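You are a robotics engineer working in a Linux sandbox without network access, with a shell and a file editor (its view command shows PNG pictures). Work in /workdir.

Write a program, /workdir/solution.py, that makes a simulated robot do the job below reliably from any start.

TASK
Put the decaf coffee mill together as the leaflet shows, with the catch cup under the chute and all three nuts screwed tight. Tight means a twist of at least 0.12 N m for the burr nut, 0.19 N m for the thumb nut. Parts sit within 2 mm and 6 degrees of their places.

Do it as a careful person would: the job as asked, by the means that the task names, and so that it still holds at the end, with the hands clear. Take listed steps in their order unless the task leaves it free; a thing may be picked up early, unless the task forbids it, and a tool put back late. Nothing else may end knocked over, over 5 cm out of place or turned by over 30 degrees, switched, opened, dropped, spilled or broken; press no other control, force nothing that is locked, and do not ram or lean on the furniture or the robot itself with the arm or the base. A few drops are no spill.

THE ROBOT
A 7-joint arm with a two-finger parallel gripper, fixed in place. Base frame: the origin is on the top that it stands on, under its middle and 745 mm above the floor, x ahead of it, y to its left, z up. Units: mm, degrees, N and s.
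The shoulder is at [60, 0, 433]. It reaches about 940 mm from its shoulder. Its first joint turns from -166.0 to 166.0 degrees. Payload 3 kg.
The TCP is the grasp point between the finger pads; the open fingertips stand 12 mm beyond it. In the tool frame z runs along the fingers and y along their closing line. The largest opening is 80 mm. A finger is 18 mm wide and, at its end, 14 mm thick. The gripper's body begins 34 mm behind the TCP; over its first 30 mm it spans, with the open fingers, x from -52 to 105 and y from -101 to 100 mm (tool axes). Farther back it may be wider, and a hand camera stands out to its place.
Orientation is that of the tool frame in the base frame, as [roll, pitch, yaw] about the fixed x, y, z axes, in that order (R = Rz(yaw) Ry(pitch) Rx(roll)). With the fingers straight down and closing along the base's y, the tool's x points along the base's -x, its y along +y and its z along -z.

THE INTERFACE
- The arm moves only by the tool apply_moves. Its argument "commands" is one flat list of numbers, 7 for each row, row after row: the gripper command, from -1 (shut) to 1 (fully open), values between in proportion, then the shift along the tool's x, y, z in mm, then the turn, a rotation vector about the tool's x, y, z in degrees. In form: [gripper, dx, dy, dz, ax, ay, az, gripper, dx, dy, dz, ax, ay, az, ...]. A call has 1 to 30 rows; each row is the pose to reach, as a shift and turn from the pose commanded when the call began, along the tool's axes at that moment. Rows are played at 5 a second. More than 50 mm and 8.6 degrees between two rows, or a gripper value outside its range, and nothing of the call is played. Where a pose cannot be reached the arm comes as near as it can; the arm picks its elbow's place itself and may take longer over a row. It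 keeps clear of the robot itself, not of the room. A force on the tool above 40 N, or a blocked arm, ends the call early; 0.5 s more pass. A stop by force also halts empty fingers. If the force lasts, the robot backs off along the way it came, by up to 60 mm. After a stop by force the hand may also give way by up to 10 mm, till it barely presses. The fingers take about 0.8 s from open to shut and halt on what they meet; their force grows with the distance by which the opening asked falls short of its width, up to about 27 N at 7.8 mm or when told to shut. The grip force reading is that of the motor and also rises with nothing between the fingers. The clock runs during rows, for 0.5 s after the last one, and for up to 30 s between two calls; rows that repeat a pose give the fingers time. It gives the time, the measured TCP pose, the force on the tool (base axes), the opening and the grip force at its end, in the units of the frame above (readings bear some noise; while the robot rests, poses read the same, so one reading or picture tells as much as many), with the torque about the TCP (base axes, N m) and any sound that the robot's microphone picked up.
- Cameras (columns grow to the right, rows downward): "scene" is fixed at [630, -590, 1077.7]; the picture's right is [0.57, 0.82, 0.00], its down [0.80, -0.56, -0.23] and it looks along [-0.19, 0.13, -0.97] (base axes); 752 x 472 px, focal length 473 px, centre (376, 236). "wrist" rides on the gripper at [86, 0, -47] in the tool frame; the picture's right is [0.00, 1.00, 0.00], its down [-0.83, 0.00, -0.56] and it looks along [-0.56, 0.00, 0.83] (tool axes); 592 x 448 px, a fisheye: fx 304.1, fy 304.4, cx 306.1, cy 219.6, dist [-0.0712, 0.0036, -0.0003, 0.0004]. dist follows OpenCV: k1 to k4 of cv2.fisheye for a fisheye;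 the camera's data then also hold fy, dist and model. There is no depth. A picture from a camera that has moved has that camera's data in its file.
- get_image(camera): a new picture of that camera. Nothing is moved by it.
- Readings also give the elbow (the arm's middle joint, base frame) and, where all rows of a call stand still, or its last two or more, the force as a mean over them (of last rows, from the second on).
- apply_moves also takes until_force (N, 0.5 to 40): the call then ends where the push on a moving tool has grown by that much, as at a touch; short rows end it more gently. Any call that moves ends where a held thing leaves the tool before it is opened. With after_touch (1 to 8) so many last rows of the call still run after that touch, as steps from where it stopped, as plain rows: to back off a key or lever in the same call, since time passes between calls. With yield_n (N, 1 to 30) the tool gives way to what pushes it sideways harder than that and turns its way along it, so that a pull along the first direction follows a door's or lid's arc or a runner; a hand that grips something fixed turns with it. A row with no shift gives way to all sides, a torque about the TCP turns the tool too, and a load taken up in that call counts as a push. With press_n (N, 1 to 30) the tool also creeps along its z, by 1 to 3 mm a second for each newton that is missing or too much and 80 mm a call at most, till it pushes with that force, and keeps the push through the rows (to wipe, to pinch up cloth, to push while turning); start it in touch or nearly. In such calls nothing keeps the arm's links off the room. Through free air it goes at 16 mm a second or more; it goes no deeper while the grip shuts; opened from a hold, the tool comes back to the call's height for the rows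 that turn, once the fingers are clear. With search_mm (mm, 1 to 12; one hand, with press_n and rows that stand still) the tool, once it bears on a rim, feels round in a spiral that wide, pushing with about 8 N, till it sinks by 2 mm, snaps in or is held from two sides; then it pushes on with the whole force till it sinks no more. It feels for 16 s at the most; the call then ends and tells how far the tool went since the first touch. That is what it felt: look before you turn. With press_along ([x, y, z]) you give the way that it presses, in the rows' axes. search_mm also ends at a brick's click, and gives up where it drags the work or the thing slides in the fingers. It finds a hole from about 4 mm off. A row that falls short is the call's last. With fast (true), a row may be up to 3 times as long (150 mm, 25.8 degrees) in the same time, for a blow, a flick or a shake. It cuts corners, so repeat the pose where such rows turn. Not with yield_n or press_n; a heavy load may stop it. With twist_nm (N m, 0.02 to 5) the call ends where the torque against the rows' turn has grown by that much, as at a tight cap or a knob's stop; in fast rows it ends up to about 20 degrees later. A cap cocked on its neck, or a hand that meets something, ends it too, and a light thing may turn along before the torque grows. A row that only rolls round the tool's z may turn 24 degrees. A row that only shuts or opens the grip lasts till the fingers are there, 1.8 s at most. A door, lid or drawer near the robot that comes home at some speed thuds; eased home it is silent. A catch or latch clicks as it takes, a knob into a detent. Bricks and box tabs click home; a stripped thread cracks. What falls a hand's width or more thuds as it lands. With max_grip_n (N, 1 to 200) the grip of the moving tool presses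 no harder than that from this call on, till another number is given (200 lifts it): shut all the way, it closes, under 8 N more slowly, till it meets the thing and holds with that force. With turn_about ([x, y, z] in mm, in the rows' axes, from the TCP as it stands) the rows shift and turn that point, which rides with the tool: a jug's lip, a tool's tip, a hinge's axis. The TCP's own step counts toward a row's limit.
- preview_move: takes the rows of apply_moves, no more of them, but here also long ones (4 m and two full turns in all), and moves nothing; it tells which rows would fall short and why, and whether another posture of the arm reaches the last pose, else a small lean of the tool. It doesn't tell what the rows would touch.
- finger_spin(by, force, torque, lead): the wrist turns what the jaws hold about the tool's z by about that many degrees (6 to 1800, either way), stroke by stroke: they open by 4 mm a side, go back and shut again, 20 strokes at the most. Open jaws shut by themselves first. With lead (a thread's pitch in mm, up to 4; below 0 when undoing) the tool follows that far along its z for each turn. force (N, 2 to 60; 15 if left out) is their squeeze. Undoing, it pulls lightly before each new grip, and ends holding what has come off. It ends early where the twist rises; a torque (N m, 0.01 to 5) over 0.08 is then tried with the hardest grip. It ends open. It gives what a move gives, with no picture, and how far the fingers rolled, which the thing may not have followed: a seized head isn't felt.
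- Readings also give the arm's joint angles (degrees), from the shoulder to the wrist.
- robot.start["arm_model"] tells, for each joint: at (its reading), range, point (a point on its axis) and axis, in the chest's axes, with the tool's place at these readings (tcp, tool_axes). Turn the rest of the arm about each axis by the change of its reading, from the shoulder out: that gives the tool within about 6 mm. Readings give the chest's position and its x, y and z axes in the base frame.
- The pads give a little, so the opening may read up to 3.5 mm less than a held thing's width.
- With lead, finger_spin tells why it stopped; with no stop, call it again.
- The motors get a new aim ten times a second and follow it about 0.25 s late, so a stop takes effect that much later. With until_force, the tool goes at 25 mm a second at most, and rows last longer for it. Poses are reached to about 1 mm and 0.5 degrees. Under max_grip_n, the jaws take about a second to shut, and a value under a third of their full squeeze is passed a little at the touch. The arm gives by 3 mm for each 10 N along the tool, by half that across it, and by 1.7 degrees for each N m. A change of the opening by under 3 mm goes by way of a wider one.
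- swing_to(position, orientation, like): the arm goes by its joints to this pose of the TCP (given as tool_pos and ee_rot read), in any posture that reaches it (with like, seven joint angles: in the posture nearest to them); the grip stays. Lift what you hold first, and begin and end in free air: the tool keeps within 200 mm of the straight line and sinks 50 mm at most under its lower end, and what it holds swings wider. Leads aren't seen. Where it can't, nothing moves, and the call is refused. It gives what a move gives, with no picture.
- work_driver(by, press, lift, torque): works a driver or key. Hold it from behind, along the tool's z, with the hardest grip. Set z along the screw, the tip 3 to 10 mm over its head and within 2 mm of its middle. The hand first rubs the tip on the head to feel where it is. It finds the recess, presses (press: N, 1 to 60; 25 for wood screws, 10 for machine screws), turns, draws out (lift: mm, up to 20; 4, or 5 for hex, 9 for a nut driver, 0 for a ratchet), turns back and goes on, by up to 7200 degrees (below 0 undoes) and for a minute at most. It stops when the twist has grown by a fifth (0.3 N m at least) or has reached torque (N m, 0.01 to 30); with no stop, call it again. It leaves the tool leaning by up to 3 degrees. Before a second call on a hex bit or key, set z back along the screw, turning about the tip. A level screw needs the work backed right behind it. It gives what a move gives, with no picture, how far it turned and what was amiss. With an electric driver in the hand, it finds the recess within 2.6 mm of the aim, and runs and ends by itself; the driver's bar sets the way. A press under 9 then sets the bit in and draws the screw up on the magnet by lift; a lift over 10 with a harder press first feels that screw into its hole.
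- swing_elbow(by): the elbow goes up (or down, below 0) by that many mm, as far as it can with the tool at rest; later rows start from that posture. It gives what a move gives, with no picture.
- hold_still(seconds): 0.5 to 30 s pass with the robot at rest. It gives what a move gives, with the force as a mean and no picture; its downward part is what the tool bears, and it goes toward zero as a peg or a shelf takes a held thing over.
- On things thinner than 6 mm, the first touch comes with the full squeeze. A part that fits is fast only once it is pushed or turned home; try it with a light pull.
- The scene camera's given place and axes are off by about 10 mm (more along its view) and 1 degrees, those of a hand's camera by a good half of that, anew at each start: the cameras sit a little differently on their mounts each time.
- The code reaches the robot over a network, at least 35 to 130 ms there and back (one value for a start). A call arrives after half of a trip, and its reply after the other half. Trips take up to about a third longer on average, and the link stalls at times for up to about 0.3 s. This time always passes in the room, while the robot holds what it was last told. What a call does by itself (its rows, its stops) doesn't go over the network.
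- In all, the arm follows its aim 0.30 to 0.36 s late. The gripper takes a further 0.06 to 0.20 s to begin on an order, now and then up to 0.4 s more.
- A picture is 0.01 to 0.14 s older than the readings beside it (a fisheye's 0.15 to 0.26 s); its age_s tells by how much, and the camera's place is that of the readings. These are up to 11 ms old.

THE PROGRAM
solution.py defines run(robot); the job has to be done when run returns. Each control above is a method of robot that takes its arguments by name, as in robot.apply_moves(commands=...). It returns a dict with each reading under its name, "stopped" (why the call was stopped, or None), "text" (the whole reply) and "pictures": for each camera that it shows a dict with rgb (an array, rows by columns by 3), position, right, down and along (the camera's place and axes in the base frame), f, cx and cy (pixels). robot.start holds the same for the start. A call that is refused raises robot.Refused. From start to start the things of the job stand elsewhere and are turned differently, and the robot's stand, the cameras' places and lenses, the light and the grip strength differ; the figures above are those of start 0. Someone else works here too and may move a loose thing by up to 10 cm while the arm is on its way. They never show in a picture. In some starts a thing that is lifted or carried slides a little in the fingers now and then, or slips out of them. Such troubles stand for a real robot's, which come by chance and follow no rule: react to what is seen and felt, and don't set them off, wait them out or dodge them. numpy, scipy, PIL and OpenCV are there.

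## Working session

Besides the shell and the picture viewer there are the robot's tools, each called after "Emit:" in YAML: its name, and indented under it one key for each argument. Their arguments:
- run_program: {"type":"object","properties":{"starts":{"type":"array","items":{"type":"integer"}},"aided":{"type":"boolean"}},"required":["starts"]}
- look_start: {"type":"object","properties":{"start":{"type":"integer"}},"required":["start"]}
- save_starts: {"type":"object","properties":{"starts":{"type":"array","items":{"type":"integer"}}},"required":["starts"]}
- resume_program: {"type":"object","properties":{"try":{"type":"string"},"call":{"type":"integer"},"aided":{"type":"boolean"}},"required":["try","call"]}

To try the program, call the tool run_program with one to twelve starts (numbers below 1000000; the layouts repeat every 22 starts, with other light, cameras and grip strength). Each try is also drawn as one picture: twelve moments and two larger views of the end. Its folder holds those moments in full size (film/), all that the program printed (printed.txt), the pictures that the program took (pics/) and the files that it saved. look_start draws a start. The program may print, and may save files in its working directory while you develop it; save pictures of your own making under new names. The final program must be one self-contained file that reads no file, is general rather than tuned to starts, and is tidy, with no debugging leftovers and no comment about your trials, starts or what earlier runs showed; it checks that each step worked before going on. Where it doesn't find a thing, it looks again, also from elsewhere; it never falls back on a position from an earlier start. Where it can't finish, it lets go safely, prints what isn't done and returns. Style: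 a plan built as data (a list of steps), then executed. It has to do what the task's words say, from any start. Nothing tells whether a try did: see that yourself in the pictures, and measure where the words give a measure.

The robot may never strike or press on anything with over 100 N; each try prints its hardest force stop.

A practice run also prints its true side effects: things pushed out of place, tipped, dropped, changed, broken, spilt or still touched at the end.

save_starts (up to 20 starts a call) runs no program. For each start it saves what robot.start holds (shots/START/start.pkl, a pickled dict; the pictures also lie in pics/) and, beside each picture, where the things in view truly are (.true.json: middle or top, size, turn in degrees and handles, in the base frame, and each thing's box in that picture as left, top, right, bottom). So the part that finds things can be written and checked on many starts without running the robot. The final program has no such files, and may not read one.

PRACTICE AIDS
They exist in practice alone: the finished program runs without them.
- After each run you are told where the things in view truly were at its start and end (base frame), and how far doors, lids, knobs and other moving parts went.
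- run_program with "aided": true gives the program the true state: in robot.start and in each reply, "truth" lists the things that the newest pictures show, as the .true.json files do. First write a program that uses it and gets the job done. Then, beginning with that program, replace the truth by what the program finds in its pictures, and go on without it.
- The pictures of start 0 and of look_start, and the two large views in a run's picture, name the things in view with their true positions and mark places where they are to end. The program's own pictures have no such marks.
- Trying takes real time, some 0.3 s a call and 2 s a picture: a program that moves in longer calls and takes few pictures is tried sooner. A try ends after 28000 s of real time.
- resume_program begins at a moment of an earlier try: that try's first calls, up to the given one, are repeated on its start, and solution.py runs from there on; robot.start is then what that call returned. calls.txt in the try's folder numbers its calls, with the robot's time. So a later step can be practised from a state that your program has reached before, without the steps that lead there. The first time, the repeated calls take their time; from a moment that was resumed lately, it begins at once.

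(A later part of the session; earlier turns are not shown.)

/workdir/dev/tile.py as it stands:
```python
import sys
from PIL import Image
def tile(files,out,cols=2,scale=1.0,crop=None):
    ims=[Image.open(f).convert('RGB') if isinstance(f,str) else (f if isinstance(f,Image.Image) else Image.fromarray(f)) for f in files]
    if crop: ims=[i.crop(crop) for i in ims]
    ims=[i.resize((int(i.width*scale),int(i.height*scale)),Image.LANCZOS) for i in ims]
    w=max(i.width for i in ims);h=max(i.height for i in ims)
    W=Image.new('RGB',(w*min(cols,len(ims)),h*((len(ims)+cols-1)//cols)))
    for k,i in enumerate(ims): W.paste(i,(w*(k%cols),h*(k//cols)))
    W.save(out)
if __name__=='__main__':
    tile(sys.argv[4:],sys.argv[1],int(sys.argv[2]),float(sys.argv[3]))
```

Emit:
run_program:
  starts: [176,177,178,179,180,181,182,183,184,185,186]

```text
start 176: the program ran to its end; ended at 1933 s after 758 calls; force stops 0; side effects: none; picture: runs/049_start176/film.png
truly, at the start (base frame, mm): catch cup middle [486.0, -657.0, 38.0], turned 161.0 degrees; sweeper wheel middle [476.0, -523.0, 16.0], turned 22.0 degrees; cone burr middle [475.0, -254.0, 17.0], turned -123.0 degrees; burr chamber middle [315.0, -744.0, 24.0], turned 27.0 degrees; ring burr middle [193.0, -542.0, 23.0], turned 11.0 degrees; bridge plate middle [235.0, -210.0, 28.0], turned 90.0 degrees; spring middle [330.0, -118.0, 35.0], turned -18.0 degrees; spring middle [299.0, -282.0, 35.0], turned 64.0 degrees; hopper middle [245.0, -90.0, 52.0], turned 90.0 degrees; hopper lid middle [366.0, -48.0, 28.0], turned -134.0 degrees; burr nut middle [419.0, -372.0, 20.0], turned 147.0 degrees; thumb nut middle [443.0, -181.0, 19.0], turned 149.0 degrees; thumb nut middle [145.0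, -371.0, 7.0], turned 4.0 degrees; mill base middle [276.0, -375.0, 100.0], turned 90.0 degrees; coffee mill leaflet middle [-14.0, -544.0, 133.0], turned 84.0 degrees; blue parts board middle [315.0, -375.0, 14.0], turned 90.0 degrees
truly, at the end (base frame, mm): catch cup middle [317.0, -375.0, 58.0], turned -18.0 degrees; burr chamber middle [263.0, -375.0, 136.0], turned 90.0 degrees; ring burr middle [245.0, -375.0, 155.0], turned 26.0 degrees; bridge plate middle [246.0, -375.0, 170.0], turned -90.0 degrees; hopper middle [245.0, -376.0, 206.0], turned 75.0 degrees; hopper lid middle [245.0, -375.0, 254.0], turned 166.0 degrees; thumb nut middle [245.0, -331.0, 181.0], turned 20.0 degrees; thumb nut middle [245.0, -419.0, 181.0], turned 175.0 degrees; mill base middle [276.0, -375.0, 100.0], turned 90.0 degrees; blue parts board middle [315.0, -375.0, 14.0], turned 90.0 degrees; coffee mill leaflet middle [-14.0, -544.0, 133.0], turned 84.0 degrees
Done: set the catch cup into its ring
Done: slide the sweeper wheel onto the shaft
Done: slide the cone burr onto the shaft
Done: screw the burr nut onto the shaft
Done: set the burr chamber on, its chute over the cup
Done: set the ring burr into the chamber
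Done: slide a spring onto the left post
Done: slide a spring onto the right post
Done: slide the bridge plate onto both posts
Done: screw a thumb nut onto the left post
Done: screw a thumb nut onto the right post
Done: set the hopper into the bridge plate
Done: put the lid on the hopper

start 177: the program ran to its end; ended at 2102 s after 870 calls; force stops 0; side effects: none; picture: runs/049_start177/film.png
truly, at the start (base frame, mm): catch cup middle [628.0, -126.0, 43.0], turned -167.0 degrees; sweeper wheel middle [526.0, 51.0, 20.0], turned 159.0 degrees; cone burr middle [527.0, -218.0, 22.0], turned -17.0 degrees; burr chamber middle [716.0, -33.0, 23.0], turned -142.0 degrees; ring burr middle [732.0, -308.0, 19.0], turned 171.0 degrees; bridge plate middle [315.0, 18.0, 28.0], turned 135.0 degrees; spring middle [588.0, -59.0, 35.0], turned 102.0 degrees; spring middle [258.0, -57.0, 23.0], turned -177.0 degrees; hopper middle [238.0, 246.0, 40.0], turned 154.0 degrees; hopper lid middle [397.0, 212.0, 28.0], turned -84.0 degrees; burr nut middle [791.0, -257.0, 8.0], turned -144.0 degrees; thumb nut middle [489.0, 102.0, 19.0], turned -46.0 degrees; thumb nut middle [419.0, 18.0, 19.0], turned 138.0 degrees; mill base middle [460.0, -70.0, 100.0], turned 135.0 degrees; blue parts board middle [488.0, -42.0, 14.0], turned 135.0 degrees
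truly, at the end (base frame, mm): catch cup middle [490.0, -42.0, 58.0], turned -123.0 degrees; burr chamber middle [451.0, -79.0, 136.0], turned 134.0 degrees; ring burr middle [439.0, -92.0, 155.0], turned 60.0 degrees; bridge plate middle [439.0, -92.0, 170.0], turned 135.0 degrees; hopper middle [439.0, -92.0, 206.0], turned -101.0 degrees; hopper lid middle [438.0, -92.0, 254.0], turned 141.0 degrees; thumb nut middle [407.0, -61.0, 181.0], turned 36.0 degrees; thumb nut middle [469.0, -123.0, 181.0], turned 8.0 degrees; mill base middle [460.0, -70.0, 100.0], turned 135.0 degrees; blue parts board middle [488.0, -42.0, 14.0], turned 135.0 degrees; coffee mill leaflet middle [367.0, -355.0, 133.0], turned 145.0 degrees
Done: set the catch cup into its ring
Done: slide the sweeper wheel onto the shaft
Done: slide the cone burr onto the shaft
Done: screw the burr nut onto the shaft
Done: set the burr chamber on, its chute over the cup
Trouble: the held thing left the tool
Done: set the ring burr into the chamber
Done: slide a spring onto the left post
Done: slide a spring onto the right post
Done: slide the bridge plate onto both posts
Done: screw a thumb nut onto the left post
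Done: screw a thumb nut onto the right post
Done: set the hopper into the bridge plate
Done: put the lid on the hopper

start 178: the program ran to its end; ended at 2418 s after 999 calls; force stops 0; side effects: none; picture: runs/049_start178/film.png
truly, at the start (base frame, mm): catch cup middle [588.0, -238.0, 43.0], turned 70.0 degrees; sweeper wheel middle [397.0, -126.0, 20.0], turned 134.0 degrees; cone burr middle [586.0, -9.0, 22.0], turned -112.0 degrees; burr chamber middle [679.0, -49.0, 28.0], turned 61.0 degrees; ring burr middle [474.0, -156.0, 23.0], turned 85.0 degrees; bridge plate middle [244.0, 88.0, 28.0], turned 135.0 degrees; spring middle [218.0, 238.0, 35.0], turned 179.0 degrees; spring middle [278.0, 346.0, 35.0], turned 124.0 degrees; hopper middle [360.0, 145.0, 52.0], turned -105.0 degrees; hopper lid middle [207.0, 329.0, 24.0], turned 44.0 degrees; burr nut middle [462.0, 108.0, 20.0], turned -173.0 degrees; thumb nut middle [544.0, 54.0, 19.0], turned 72.0 degrees; thumb nut middle [447.0, 177.0, 19.0], turned 39.0 degrees; blue parts board middle [417.0, 28.0, 14.0], turned 135.0 degrees; mill base middle [390.0, 1.0, 100.0], turned 135.0 degrees
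truly, at the end (base frame, mm): catch cup middle [419.0, 30.0, 58.0], turned -48.0 degrees; burr chamber middle [379.0, -9.0, 136.0], turned 135.0 degrees; ring burr middle [367.0, -21.0, 155.0], turned 100.0 degrees; bridge plate middle [368.0, -21.0, 170.0], turned 135.0 degrees; hopper middle [368.0, -21.0, 206.0], turned -136.0 degrees; hopper lid middle [367.0, -21.0, 254.0], turned 88.0 degrees; thumb nut middle [337.0, 10.0, 181.0], turned -123.0 degrees; thumb nut middle [398.0, -52.0, 181.0], turned -149.0 degrees; mill base middle [390.0, 1.0, 100.0], turned 135.0 degrees; blue parts board middle [417.0, 28.0, 14.0], turned 135.0 degrees; coffee mill leaflet middle [336.0, -368.0, 133.0], turned 151.0 degrees
Trouble: the catch cup is no longer where it was
Done: set the catch cup into its ring
Trouble: the held thing left the tool
Done: slide the sweeper wheel onto the shaft
Done: slide the cone burr onto the shaft
Done: screw the burr nut onto the shaft
Done: set the burr chamber on, its chute over the cup
Done: set the ring burr into the chamber
Done: slide a spring onto the left post
Done: slide a spring onto the right post
Done: slide the bridge plate onto both posts
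Done: screw a thumb nut onto the left post
Done: screw a thumb nut onto the right post
Done: set the hopper into the bridge plate
Done: put the lid on the hopper

start 179: the program ran to its end; ended at 1984 s after 816 calls; force stops 0; side effects: none; picture: runs/049_start179/film.png
truly, at the start (base frame, mm): catch cup middle [488.0, -148.0, 43.0], turned -113.0 degrees; sweeper wheel middle [603.0, 117.0, 20.0], turned 173.0 degrees; cone burr middle [710.0, 50.0, 10.0], turned 45.0 degrees; burr chamber middle [627.0, -181.0, 28.0], turned 18.0 degrees; ring burr middle [764.0, -29.0, 20.0], turned 57.0 degrees; bridge plate middle [244.0, 159.0, 28.0], turned 135.0 degrees; spring middle [353.0, -40.0, 35.0], turned 95.0 degrees; spring middle [403.0, 358.0, 7.0], turned 131.0 degrees; hopper middle [486.0, 230.0, 52.0], turned 79.0 degrees; hopper lid middle [339.0, 245.0, 28.0], turned -137.0 degrees; burr nut middle [651.0, -61.0, 20.0], turned -145.0 degrees; thumb nut middle [199.0, 268.0, 19.0], turned -43.0 degrees; thumb nut middle [148.0, 304.0, 19.0], turned 114.0 degrees; mill base middle [390.0, 72.0, 100.0], turned 135.0 degrees; blue parts board middle [417.0, 99.0, 14.0], turned 135.0 degrees
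truly, at the end (base frame, mm): catch cup middle [419.0, 100.0, 58.0], turned -53.0 degrees; burr chamber middle [380.0, 62.0, 136.0], turned 135.0 degrees; ring burr middle [367.0, 50.0, 155.0], turned -137.0 degrees; bridge plate middle [368.0, 50.0, 170.0], turned 135.0 degrees; hopper middle [368.0, 50.0, 206.0], turned 64.0 degrees; hopper lid middle [368.0, 50.0, 254.0], turned 148.0 degrees; thumb nut middle [336.0, 81.0, 181.0], turned 23.0 degrees; thumb nut middle [398.0, 19.0, 181.0], turned 143.0 degrees; mill base middle [389.0, 72.0, 100.0], turned 135.0 degrees; blue parts board middle [417.0, 99.0, 14.0], turned 135.0 degrees; coffee mill leaflet middle [361.0, -276.0, 133.0], turned 141.0 degrees
Done: set the catch cup into its ring
Done: slide the sweeper wheel onto the shaft
Done: slide the cone burr onto the shaft
Done: screw the burr nut onto the shaft
Done: set the burr chamber on, its chute over the cup
Done: set the ring burr into the chamber
Done: slide a spring onto the left post
Done: slide a spring onto the right post
Done: slide the bridge plate onto both posts
Done: screw a thumb nut onto the left post
Done: screw a thumb nut onto the right post
Done: set the hopper into the bridge plate
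Trouble: the held thing left the tool
Done: put the lid on the hopper

start 180: the program ran to its end; ended at 2023 s after 853 calls; force stops 0; side effects: none; picture: runs/049_start180/film.png
truly, at the start (base frame, mm): catch cup middle [769.0, -3.0, 37.0], turned 31.0 degrees; sweeper wheel middle [662.0, 34.0, 20.0], turned 78.0 degrees; cone burr middle [607.0, -151.0, 22.0], turned -163.0 degrees; burr chamber middle [712.0, -100.0, 28.0], turned 135.0 degrees; ring burr middle [698.0, -276.0, 23.0], turned 27.0 degrees; bridge plate middle [350.0, 53.0, 28.0], turned 135.0 degrees; spring middle [514.0, 199.0, 35.0], turned -158.0 degrees; spring middle [467.0, 82.0, 35.0], turned -164.0 degrees; hopper middle [230.0, 236.0, 40.0], turned 173.0 degrees; hopper lid middle [359.0, 191.0, 28.0], turned 117.0 degrees; burr nut middle [832.0, -216.0, 8.0], turned -16.0 degrees; thumb nut middle [566.0, 134.0, 19.0], turned 107.0 degrees; thumb nut middle [409.0, 260.0, 19.0], turned -93.0 degrees; mill base middle [496.0, -34.0, 100.0], turned 135.0 degrees
truly, at the end (base frame, mm): catch cup middle [524.0, -7.0, 58.0], turned -163.0 degrees; burr chamber middle [487.0, -45.0, 136.0], turned 135.0 degrees; bridge plate middle [475.0, -57.0, 170.0], turned -45.0 degrees; hopper middle [475.0, -58.0, 206.0], turned -68.0 degrees; hopper lid middle [474.0, -58.0, 254.0], turned 147.0 degrees; thumb nut middle [443.0, -26.0, 181.0], turned 141.0 degrees; thumb nut middle [505.0, -88.0, 181.0], turned 103.0 degrees; mill base middle [496.0, -35.0, 100.0], turned 135.0 degrees; blue parts board middle [523.0, -7.0, 14.0], turned 135.0 degrees
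Done: set the catch cup into its ring
Trouble: the sweeper wheel is no longer where it was
Done: slide the sweeper wheel onto the shaft
Done: slide the cone burr onto the shaft
Done: screw the burr nut onto the shaft
Done: set the burr chamber on, its chute over the cup
Done: set the ring burr into the chamber
Done: slide a spring onto the left post
Done: slide a spring onto the right post
Done: slide the bridge plate onto both posts
Done: screw a thumb nut onto the left post
Trouble: the thumb nut slipped out of the fingers
Done: screw a thumb nut onto the right post
Done: set the hopper into the bridge plate
Done: put the lid on the hopper

start 181: the program ran to its end; ended at 2102 s after 853 calls; force stops 0; side effects: none; picture: runs/049_start181/film.png
truly, at the start (base frame, mm): catch cup middle [758.0, -297.0, 26.0], turned -136.0 degrees; sweeper wheel middle [508.0, 113.0, 20.0], turned 76.0 degrees; cone burr middle [467.0, -193.0, 22.0], turned -103.0 degrees; burr chamber middle [685.0, -110.0, 28.0], turned 101.0 degrees; ring burr middle [632.0, 60.0, 13.0], turned -76.0 degrees; bridge plate middle [279.0, 53.0, 28.0], turned 135.0 degrees; spring middle [373.0, 248.0, 35.0], turned -175.0 degrees; spring middle [621.0, -29.0, 35.0], turned -53.0 degrees; hopper middle [284.0, 209.0, 52.0], turned -5.0 degrees; hopper lid middle [200.0, 273.0, 18.0], turned -99.0 degrees; burr nut middle [529.0, -232.0, 20.0], turned -101.0 degrees; thumb nut middle [440.0, 258.0, 7.0], turned -153.0 degrees; thumb nut middle [573.0, 0.0, 19.0], turned -151.0 degrees; mill base middle [425.0, -34.0, 100.0], turned 135.0 degrees; blue parts board middle [453.0, -7.0, 14.0], turned 135.0 degrees
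truly, at the end (base frame, mm): catch cup middle [454.0, -6.0, 58.0], turned -45.0 degrees; burr chamber middle [415.0, -44.0, 136.0], turned 134.0 degrees; bridge plate middle [404.0, -56.0, 170.0], turned 135.0 degrees; hopper middle [403.0, -56.0, 206.0], turned 85.0 degrees; hopper lid middle [403.0, -56.0, 254.0], turned -39.0 degrees; thumb nut middle [372.0, -25.0, 181.0], turned -115.0 degrees; thumb nut middle [434.0, -87.0, 180.0], turned 65.0 degrees; mill base middle [425.0, -34.0, 100.0], turned 135.0 degrees; blue parts board middle [453.0, -7.0, 14.0], turned 135.0 degrees; coffee mill leaflet middle [386.0, -385.0, 133.0], turned 149.0 degrees
Done: set the catch cup into its ring
Done: slide the sweeper wheel onto the shaft
Done: slide the cone burr onto the shaft
Done: screw the burr nut onto the shaft
Done: set the burr chamber on, its chute over the cup
Done: set the ring burr into the chamber
Done: slide a spring onto the left post
Done: slide a spring onto the right post
Done: slide the bridge plate onto both posts
Done: screw a thumb nut onto the left post
Done: screw a thumb nut onto the right post
Done: set the hopper into the bridge plate
Done: put the lid on the hopper

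start 182: the program ran to its end; ended at 2037 s after 888 calls; force stops 0; side effects: none; picture: runs/049_start182/film.png
truly, at the start (base frame, mm): catch cup middle [551.0, -132.0, 43.0], turned 111.0 degrees; sweeper wheel middle [806.0, -124.0, 20.0], turned 34.0 degrees; cone burr middle [373.0, 122.0, 22.0], turned -18.0 degrees; burr chamber middle [731.0, 30.0, 22.0], turned 53.0 degrees; ring burr middle [727.0, -222.0, 23.0], turned 21.0 degrees; bridge plate middle [315.0, 89.0, 28.0], turned 135.0 degrees; spring middle [448.0, 130.0, 35.0], turned -40.0 degrees; spring middle [632.0, 116.0, 23.0], turned -178.0 degrees; hopper middle [435.0, 229.0, 52.0], turned 125.0 degrees; hopper lid middle [309.0, 308.0, 28.0], turned 118.0 degrees; burr nut middle [591.0, 197.0, 8.0], turned -23.0 degrees; thumb nut middle [508.0, 177.0, 19.0], turned -148.0 degrees; thumb nut middle [662.0, 82.0, 10.0], turned 56.0 degrees; mill base middle [460.0, 1.0, 100.0], turned 135.0 degrees; blue parts board middle [488.0, 28.0, 14.0], turned 135.0 degrees
truly, at the end (base frame, mm): catch cup middle [489.0, 29.0, 58.0], turned 156.0 degrees; burr chamber middle [451.0, -8.0, 136.0], turned 135.0 degrees; ring burr middle [438.0, -20.0, 155.0], turned -130.0 degrees; bridge plate middle [439.0, -20.0, 170.0], turned 134.0 degrees; hopper middle [438.0, -21.0, 206.0], turned 94.0 degrees; hopper lid middle [439.0, -21.0, 254.0], turned -2.0 degrees; thumb nut middle [469.0, -52.0, 181.0], turned -91.0 degrees; thumb nut middle [407.0, 11.0, 181.0], turned -108.0 degrees; mill base middle [460.0, 1.0, 100.0], turned 135.0 degrees; blue parts board middle [488.0, 29.0, 14.0], turned 135.0 degrees; coffee mill leaflet middle [367.0, -299.0, 133.0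], turned 135.0 degrees
Done: set the catch cup into its ring
Done: slide the sweeper wheel onto the shaft
Done: slide the cone burr onto the shaft
Trouble: the burr nut is no longer where it was
Trouble: the held thing left the tool
Done: screw the burr nut onto the shaft
Trouble: the held thing left the tool
Done: set the burr chamber on, its chute over the cup
Done: set the ring burr into the chamber
Done: slide a spring onto the left post
Done: slide a spring onto the right post
Done: slide the bridge plate onto both posts
Done: screw a thumb nut onto the left post
Trouble: the held thing left the tool
Done: screw a thumb nut onto the right post
Done: set the hopper into the bridge plate
Done: put the lid on the hopper

start 183: the program ran to its end; ended at 2112 s after 861 calls; force stops 0; side effects: none; picture: runs/049_start183/film.png
truly, at the start (base frame, mm): catch cup middle [731.0, 348.0, 43.0], turned -142.0 degrees; sweeper wheel middle [521.0, 481.0, 15.0], turned -73.0 degrees; cone burr middle [307.0, 441.0, 22.0], turned 80.0 degrees; burr chamber middle [625.0, 383.0, 28.0], turned 180.0 degrees; ring burr middle [695.0, 253.0, 23.0], turned 167.0 degrees; bridge plate middle [260.0, 235.0, 28.0], turned 180.0 degrees; spring middle [391.0, 457.0, 35.0], turned -94.0 degrees; spring middle [304.0, 488.0, 23.0], turned -125.0 degrees; hopper middle [275.0, 141.0, 41.0], turned 14.0 degrees; hopper lid middle [197.0, 405.0, 28.0], turned -5.0 degrees; burr nut middle [652.0, 183.0, 20.0], turned 165.0 degrees; thumb nut middle [62.0, 323.0, 7.0], turned -49.0 degrees; thumb nut middle [360.0, 153.0, 10.0], turned -153.0 degrees; mill base middle [425.0, 276.0, 100.0], turned 180.0 degrees; blue parts board middle [425.0,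 315.0, 14.0], turned 180.0 degrees; coffee mill leaflet middle [675.0, 25.0, 133.0], turned -175.0 degrees
truly, at the end (base frame, mm): catch cup middle [426.0, 316.0, 58.0], turned 83.0 degrees; burr chamber middle [425.0, 263.0, 136.0], turned -180.0 degrees; ring burr middle [425.0, 246.0, 155.0], turned 100.0 degrees; bridge plate middle [425.0, 246.0, 170.0], turned 0.0 degrees; hopper middle [425.0, 245.0, 206.0], turned 25.0 degrees; hopper lid middle [425.0, 245.0, 254.0], turned -5.0 degrees; thumb nut middle [469.0, 245.0, 181.0], turned -152.0 degrees; thumb nut middle [381.0, 245.0, 181.0], turned -121.0 degrees; mill base middle [425.0, 276.0, 100.0], turned 180.0 degrees; blue parts board middle [425.0, 315.0, 14.0], turned 180.0 degrees; coffee mill leaflet middle [675.0, 25.0, 133.0], turned -175.0 degrees
Done: set the catch cup into its ring
Done: slide the sweeper wheel onto the shaft
Done: slide the cone burr onto the shaft
Done: screw the burr nut onto the shaft
Done: set the burr chamber on, its chute over the cup
Trouble: the ring burr is no longer where it was
Trouble: the held thing left the tool
Done: set the ring burr into the chamber
Done: slide a spring onto the left post
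Done: slide a spring onto the right post
Done: slide the bridge plate onto both posts
Done: screw a thumb nut onto the left post
Done: screw a thumb nut onto the right post
Done: set the hopper into the bridge plate
Done: put the lid on the hopper

start 184: the program ran to its end; ended at 2655 s after 973 calls; force stops 0; side effects: none; picture: runs/049_start184/film.png
truly, at the start (base frame, mm): catch cup middle [576.0, -217.0, 43.0], turned -55.0 degrees; sweeper wheel middle [467.0, -139.0, 20.0], turned -106.0 degrees; cone burr middle [431.0, -22.0, 22.0], turned -39.0 degrees; burr chamber middle [598.0, -58.0, 28.0], turned 151.0 degrees; ring burr middle [666.0, -181.0, 13.0], turned -57.0 degrees; bridge plate middle [209.0, 124.0, 28.0], turned 135.0 degrees; spring middle [367.0, 250.0, 35.0], turned 149.0 degrees; spring middle [508.0, 162.0, 23.0], turned 144.0 degrees; hopper middle [146.0, 257.0, 52.0], turned 118.0 degrees; hopper lid middle [243.0, 378.0, 28.0], turned 19.0 degrees; burr nut middle [317.0, 165.0, 20.0], turned 2.0 degrees; thumb nut middle [179.0, 22.0, 7.0], turned -101.0 degrees; thumb nut middle [472.0, 123.0, 19.0], turned -81.0 degrees; coffee mill leaflet middle [286.0, -246.0, 133.0], turned 133.0 degrees; mill base middle [354.0, 36.0, 100.0], turned 135.0 degrees; blue parts board middle [382.0, 64.0, 14.0], turned 135.0 degrees
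truly, at the end (base frame, mm): catch cup middle [385.0, 64.0, 58.0], turned 20.0 degrees; burr chamber middle [346.0, 26.0, 136.0], turned 134.0 degrees; bridge plate middle [334.0, 14.0, 170.0], turned 135.0 degrees; spring middle [302.0, 44.0, 143.0], turned -120.0 degrees; hopper middle [334.0, 14.0, 206.0], turned 42.0 degrees; hopper lid middle [334.0, 14.0, 254.0], turned -41.0 degrees; thumb nut middle [364.0, -17.0, 181.0], turned -35.0 degrees; thumb nut middle [302.0, 45.0, 181.0], turned 52.0 degrees; mill base middle [355.0, 36.0, 100.0], turned 135.0 degrees; blue parts board middle [382.0, 63.0, 14.0], turned 135.0 degrees
Done: set the catch cup into its ring
Done: slide the sweeper wheel onto the shaft
Done: slide the cone burr onto the shaft
Done: screw the burr nut onto the shaft
Done: set the burr chamber on, its chute over the cup
Trouble: the ring burr does not go down to its seat
Done: set the ring burr into the chamber
Done: slide a spring onto the left post
Done: slide a spring onto the right post
Done: slide the bridge plate onto both posts
Done: screw a thumb nut onto the left post
Done: screw a thumb nut onto the right post
Done: set the hopper into the bridge plate
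Done: put the lid on the hopper

start 185: the program ran to its end; ended at 1891 s after 760 calls; force stops 0; side effects: none; picture: runs/049_start185/film.png
truly, at the start (base frame, mm): catch cup middle [589.0, -292.0, 43.0], turned 145.0 degrees; sweeper wheel middle [526.0, 126.0, 20.0], turned 147.0 degrees; cone burr middle [670.0, -18.0, 22.0], turned 121.0 degrees; burr chamber middle [657.0, -222.0, 28.0], turned 52.0 degrees; ring burr middle [813.0, -245.0, 13.0], turned 150.0 degrees; bridge plate middle [315.0, 18.0, 28.0], turned 135.0 degrees; spring middle [586.0, -46.0, 35.0], turned 172.0 degrees; spring middle [342.0, -122.0, 23.0], turned 137.0 degrees; hopper middle [430.0, 151.0, 52.0], turned 63.0 degrees; hopper lid middle [288.0, 231.0, 28.0], turned 47.0 degrees; burr nut middle [753.0, -99.0, 20.0], turned -129.0 degrees; thumb nut middle [484.0, -202.0, 19.0], turned -66.0 degrees; thumb nut middle [487.0, 196.0, 7.0], turned -135.0 degrees; mill base middle [460.0, -70.0, 100.0], turned 135.0 degrees; blue parts board middle [488.0, -42.0, 14.0], turned 135.0 degrees
truly, at the end (base frame, mm): catch cup middle [489.0, -41.0, 58.0], turned -155.0 degrees; burr chamber middle [450.0, -78.0, 136.0], turned 134.0 degrees; ring burr middle [437.0, -90.0, 155.0], turned -16.0 degrees; bridge plate middle [439.0, -91.0, 170.0], turned 135.0 degrees; spring middle [407.0, -61.0, 143.0], turned -37.0 degrees; spring middle [469.0, -122.0, 143.0], turned -134.0 degrees; hopper middle [438.0, -92.0, 206.0], turned 33.0 degrees; hopper lid middle [438.0, -91.0, 254.0], turned -44.0 degrees; thumb nut middle [469.0, -123.0, 180.0], turned 28.0 degrees; thumb nut middle [407.0, -60.0, 181.0], turned -171.0 degrees; mill base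 middle [460.0, -69.0, 100.0], turned 135.0 degrees; blue parts board middle [488.0, -42.0, 14.0], turned 135.0 degrees
Done: set the catch cup into its ring
Done: slide the sweeper wheel onto the shaft
Done: slide the cone burr onto the shaft
Done: screw the burr nut onto the shaft
Done: set the burr chamber on, its chute over the cup
Done: set the ring burr into the chamber
Done: slide a spring onto the left post
Done: slide a spring onto the right post
Done: slide the bridge plate onto both posts
Done: screw a thumb nut onto the left post
Done: screw a thumb nut onto the right post
Done: set the hopper into the bridge plate
Done: put the lid on the hopper

start 186: the program ran to its end; ended at 1882 s after 725 calls; force stops 0; side effects: none; picture: runs/049_start186/film.png
truly, at the start (base frame, mm): catch cup middle [805.0, -193.0, 31.0], turned -22.0 degrees; sweeper wheel middle [648.0, 106.0, 14.0], turned -62.0 degrees; cone burr middle [583.0, 67.0, 22.0], turned 149.0 degrees; burr chamber middle [687.0, -16.0, 28.0], turned 56.0 degrees; ring burr middle [600.0, -247.0, 23.0], turned -86.0 degrees; bridge plate middle [315.0, 89.0, 28.0], turned 135.0 degrees; spring middle [463.0, -156.0, 35.0], turned 124.0 degrees; spring middle [425.0, 203.0, 35.0], turned -158.0 degrees; hopper middle [237.0, 180.0, 52.0], turned 135.0 degrees; hopper lid middle [411.0, 305.0, 28.0], turned -78.0 degrees; burr nut middle [680.0, -102.0, 20.0], turned -83.0 degrees; thumb nut middle [246.0, 317.0, 7.0], turned -176.0 degrees; thumb nut middle [573.0, 174.0, 10.0], turned -145.0 degrees; coffee mill leaflet middle [401.0, -350.0, 133.0], turned 143.0 degrees; mill base middle [460.0, 1.0, 100.0], turned 135.0 degrees
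truly, at the end (base frame, mm): catch cup middle [489.0, 29.0, 58.0], turned -150.0 degrees; burr chamber middle [451.0, -9.0, 136.0], turned 135.0 degrees; ring burr middle [439.0, -21.0, 155.0], turned -56.0 degrees; bridge plate middle [439.0, -21.0, 170.0], turned -45.0 degrees; hopper middle [438.0, -21.0, 206.0], turned 105.0 degrees; hopper lid middle [438.0, -20.0, 254.0], turned 42.0 degrees; thumb nut middle [469.0, -52.0, 181.0], turned 106.0 degrees; thumb nut middle [407.0, 10.0, 181.0], turned 30.0 degrees; mill base middle [460.0, 1.0, 100.0], turned 135.0 degrees; blue parts board middle [488.0, 28.0, 14.0], turned 135.0 degrees; coffee mill leaflet middle [401.0, -350.0, 133.0], turned 143.0 degrees
Done: set the catch cup into its ring
Trouble: the sweeper wheel slipped out of the fingers
Done: slide the sweeper wheel onto the shaft
Done: slide the cone burr onto the shaft
Done: screw the burr nut onto the shaft
Done: set the burr chamber on, its chute over the cup
Done: set the ring burr into the chamber
Done: slide a spring onto the left post
Done: slide a spring onto the right post
Done: slide the bridge plate onto both posts
Done: screw a thumb nut onto the left post
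Done: screw a thumb nut onto the right post
Done: set the hopper into the bridge plate
Done: put the lid on the hopper
```

View /workdir/runs/049_start184/film.png

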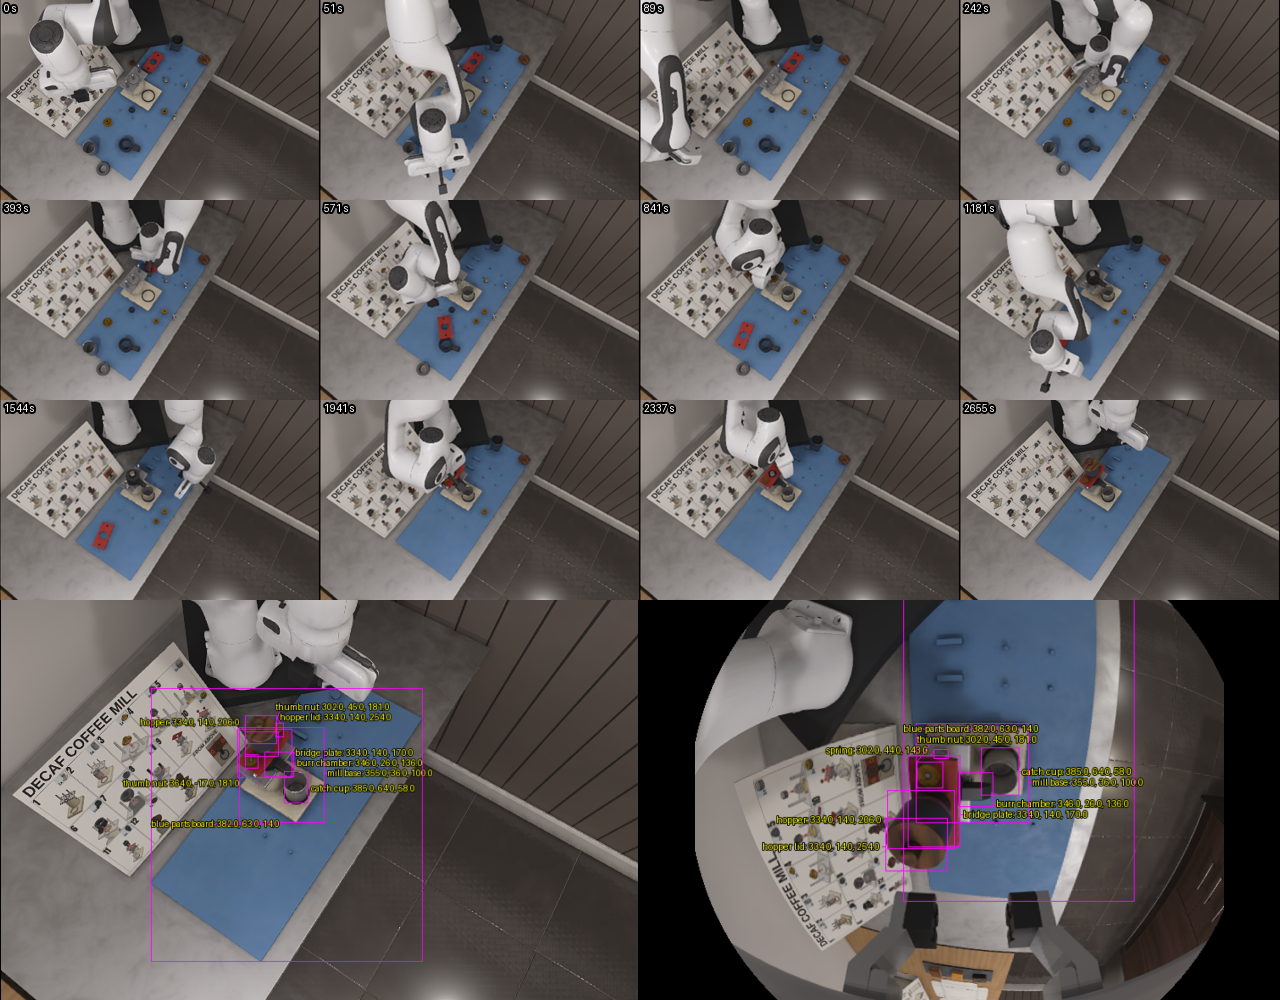

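```bash
cd /workdir; ls runs/049_start184 runs/049_start184/film; ls runs/049_start184/pics | wc -l; sed -n 1,12p runs/049_start184/calls.txt | cut -c1-250; wc -l src/*; cat dev/data.py | head -80
```

```text
runs/049_start184:
calls.txt
film
film.png
pics
printed.txt
solution.py

runs/049_start184/film:
00_0s.png
01_51s.png
02_89s.png
03_242s.png
04_393s.png
05_571s.png
06_841s.png
07_1181s.png
08_1544s.png
09_1941s.png
10_2337s.png
11_2655s.png
372
1 3.3 s swing_to
2 4.3 s hold_still
3 4.3 s get_image
4 8.2 s swing_to
5 9.2 s hold_still
6 9.3 s get_image
7 12.0 s swing_to
8 13.0 s hold_still
9 13.0 s get_image
10 19.1 s swing_to
11 20.2 s hold_still
12 20.2 s get_image
   301 src/a_geometry.py
    59 src/b_models.py
    76 src/c_parts.py
   300 src/d_sight.py
   231 src/e_find.py
   231 src/f_arm.py
   393 src/g_cell.py
   417 src/h_grasp.py
   363 src/i_hands.py
    52 src/j_plan.py
  2423 total
import os; os.environ["OMP_NUM_THREADS"]=os.environ["OPENBLAS_NUM_THREADS"]="1"
import sys; sys.path.insert(0,'/workdir/dev')
from mill import *
import pickle,time,json,glob,os
from PIL import Image
from tile import tile
np.set_printoptions(precision=2,suppress=True,linewidth=170)
def pic(f):
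    p=json.load(open(f[:-4]+'.json')); p['rgb']=np.array(Image.open(f).convert('RGB')); return p
def load(run,mount=np.eye(4)):
    return [View(pic(f),mount) for f in sorted(glob.glob(run+'/pics/*_wrist.png'))[1:]]
def truth(s):
    T={}
    for f in glob.glob(f'/workdir/shots/{s%22}/pics/*.true.json'):
        for t in json.load(open(f))['things']: T[(t['name'],tuple(t['centre']))]=t
    return list(T.values())
MILLS={0:(276,-375,90),10:(460,1,135)}
def tmill(s):
    m=[(*t['centre'][:2],t['yaw']) for t in truth(s) if t['name']=='mill base'] or [MILLS[s%22]]
    return pose((*m[0][:2],0))@turn(Z,m[0][2])@pose((0,31,0))
def over(v,bodies,centre=None,half=60,out=300,gain=1.0,spacing=3,label=''):
    c=v.project(bodies[0].middle if centre is None else centre); sc=out/(2*half)
    A=np.array([[sc,0,(half-c[0])*sc],[0,sc,(half-c[1])*sc]])
    im=cv2.warpAffine(v.rgb,A,(out,out),flags=cv2.INTER_CUBIC); im=(255*(im/255.)**(1/gain)).astype(np.uint8)
    for b,col in zip(bodies,[(0,255,0),(255,0,255),(255,255,0),(0,255,255)]*9):
        for q in v.trace(b,spacing)[1]@A[:,:2].T+A[:,2]: cv2.circle(im,(int(round(q[0])),int(round(q[1]))),1 if out>250 else 0,col,-1)
    cv2.putText(im,label,(3,13),0,0.42,(255,255,0),1)
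    return im
RUNS={int(r.split('start')[1]):r for r in sorted(glob.glob('/workdir/runs/00[789]_*')+glob.glob('/workdir/runs/011_*')) if os.path.exists(r+'/survey.pkl')}
def scene(s):
    r=RUNS[s]; d=pickle.load(open(r+'/survey.pkl','rb')); M=d['mill']
    fixed=[Body(ROBOT_TRUNK),Body(ROBOT_PLATE),Body(BOARD,M),Body(PEGS+RESTS,M),Body(MILL+SWITCH,M),Body(LEAFLET_STAND,d['leaflet'])]
    return load(r,d['mount']),M,fixed
def table_body(vs,M):
    sc,e=best_standing(vs,[Box((-500,0,-1),(500,1,0))],M@pose((0,-300,0)),[0],around(70,1),[0],1,8)
    return Body([Box((-900,0,-30),(900,800,0))],e),sc
def true_parts(s):
    import re
    return [t for t in truth(s) if t['name'] in [k.name for k in STOCK]]
def centre(p): return carry(p.frame,(p.kind.skin.min(0)+p.kind.skin.max(0))/2)
def places(vs,M,fixed):
    tb=find_table(vs,M); ey=into(M,tb.frame[:3,3])[1]
    return raised_places(vs,M,((-500,ey,6),(500,260,96)),tb,[Body(BOARD+PEGS+RESTS+MILL[:2],M)],[fixed[0],fixed[1],fixed[5],Body(MILL[2:]+SWITCH,M)])
class Fake:
    def __init__(s,k): s.start=pickle.load(open(f'/workdir/shots/{k}/start.pkl','rb'))
def room(M):
    c=np.vstack([into(M,skin(ROBOT_PLATE,500)),WORKSPACE]); return Body([Hollow(c.min(0),c.max(0))],M)
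def world(s):
    d=pickle.load(open(RUNS[s]+'/survey.pkl','rb')); M=d['mill']; W=Workplace(Fake(s)); W.mill=M; W.unseen=95; W.room=room(M)
    W.fixed+=[Body(BOARD,M),Body(PEGS+RESTS,M),Body(MILL+SWITCH,M),Body(LEAFLET_STAND,d['leaflet'])]
    W.loose=[Part(STOCK[x[1]],x[2]) for x in pickle.load(open('/workdir/v/gt.pkl','rb')) if x[0]==s]
    return W
def rpics(run): return sorted(glob.glob(run+'/pics/*_wrist.png'))
def rworld(run,k=0):
    d=pickle.load(open(run+'/states.pkl','rb'))[k]; M=d['mill']; s=int(run.split('start')[1])
    W=Workplace(Fake(s%22)); W.mill=M; W.unseen=95; W.room=room(M); W.mount=d['mount']
    W.fixed+=[Body(BOARD,M),Body(PEGS+RESTS,M),Body(MILL+SWITCH,M),Body(LEAFLET_STAND,d['leaflet'])]
    W.loose=[Part(STOCK[i],f,sc) for i,f,sc in d['loose']]
    W.built=[Part(st.kind,M@pose(st.seat)) for st in PLAN[:d['n']]]
    W.arm.joints,W.arm.tool=d['joints'],d['tool']
    F=Finder(W); F.table=Body([Box((-900,0,-30),(900,800,0))],d['table'])
    return W,F
def rview(run,n,mount,opening=80): return View(pic(rpics(run)[n]),mount,opening)
def callpics(r):
    c=[l.split()[-1] for l in open(r+'/calls.txt')]
    fs=sorted(glob.glob(r+'/pics/*_wrist.png'),key=lambda f:int(os.path.basename(f).split('_')[0]))[1:]
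    return dict(zip([k for k,x in enumerate(c) if x=='get_image'],fs))
def rpics(run): return sorted(glob.glob(run+'/pics/*_wrist.png'),key=lambda f:int(os.path.basename(f).split('_')[0]))
def cworld(r):
    """world of a clean run, from its pictures"""
    s=int(r.split('start')[1]); f=r+'/cworld.pkl'
    if not os.path.exists(f):
        vs=[View(pic(x),np.eye(4)) for x in rpics(r)[1:10]]
        M,mount=calibrate(vs[:3],tmill(s),np.eye(4)); M,mount=calibrate(vs,M,mount)
        pickle.dump((M,mount,find_leaflet(vs[:5],M)[1]),open(f,'wb'))
    M,mount,L=pickle.load(open(f,'rb'))
    W=Workplace(Fake(s%22)); W.mill=W.board=M; W.unseen=95; W.room=room(M); W.mount=mount
    W.fixed+=[Body(BOARD,M),Body(PEGS+RESTS,M),Body(MILL+SWITCH,M),Body(LEAFLET_STAND,L)]
    return W
```

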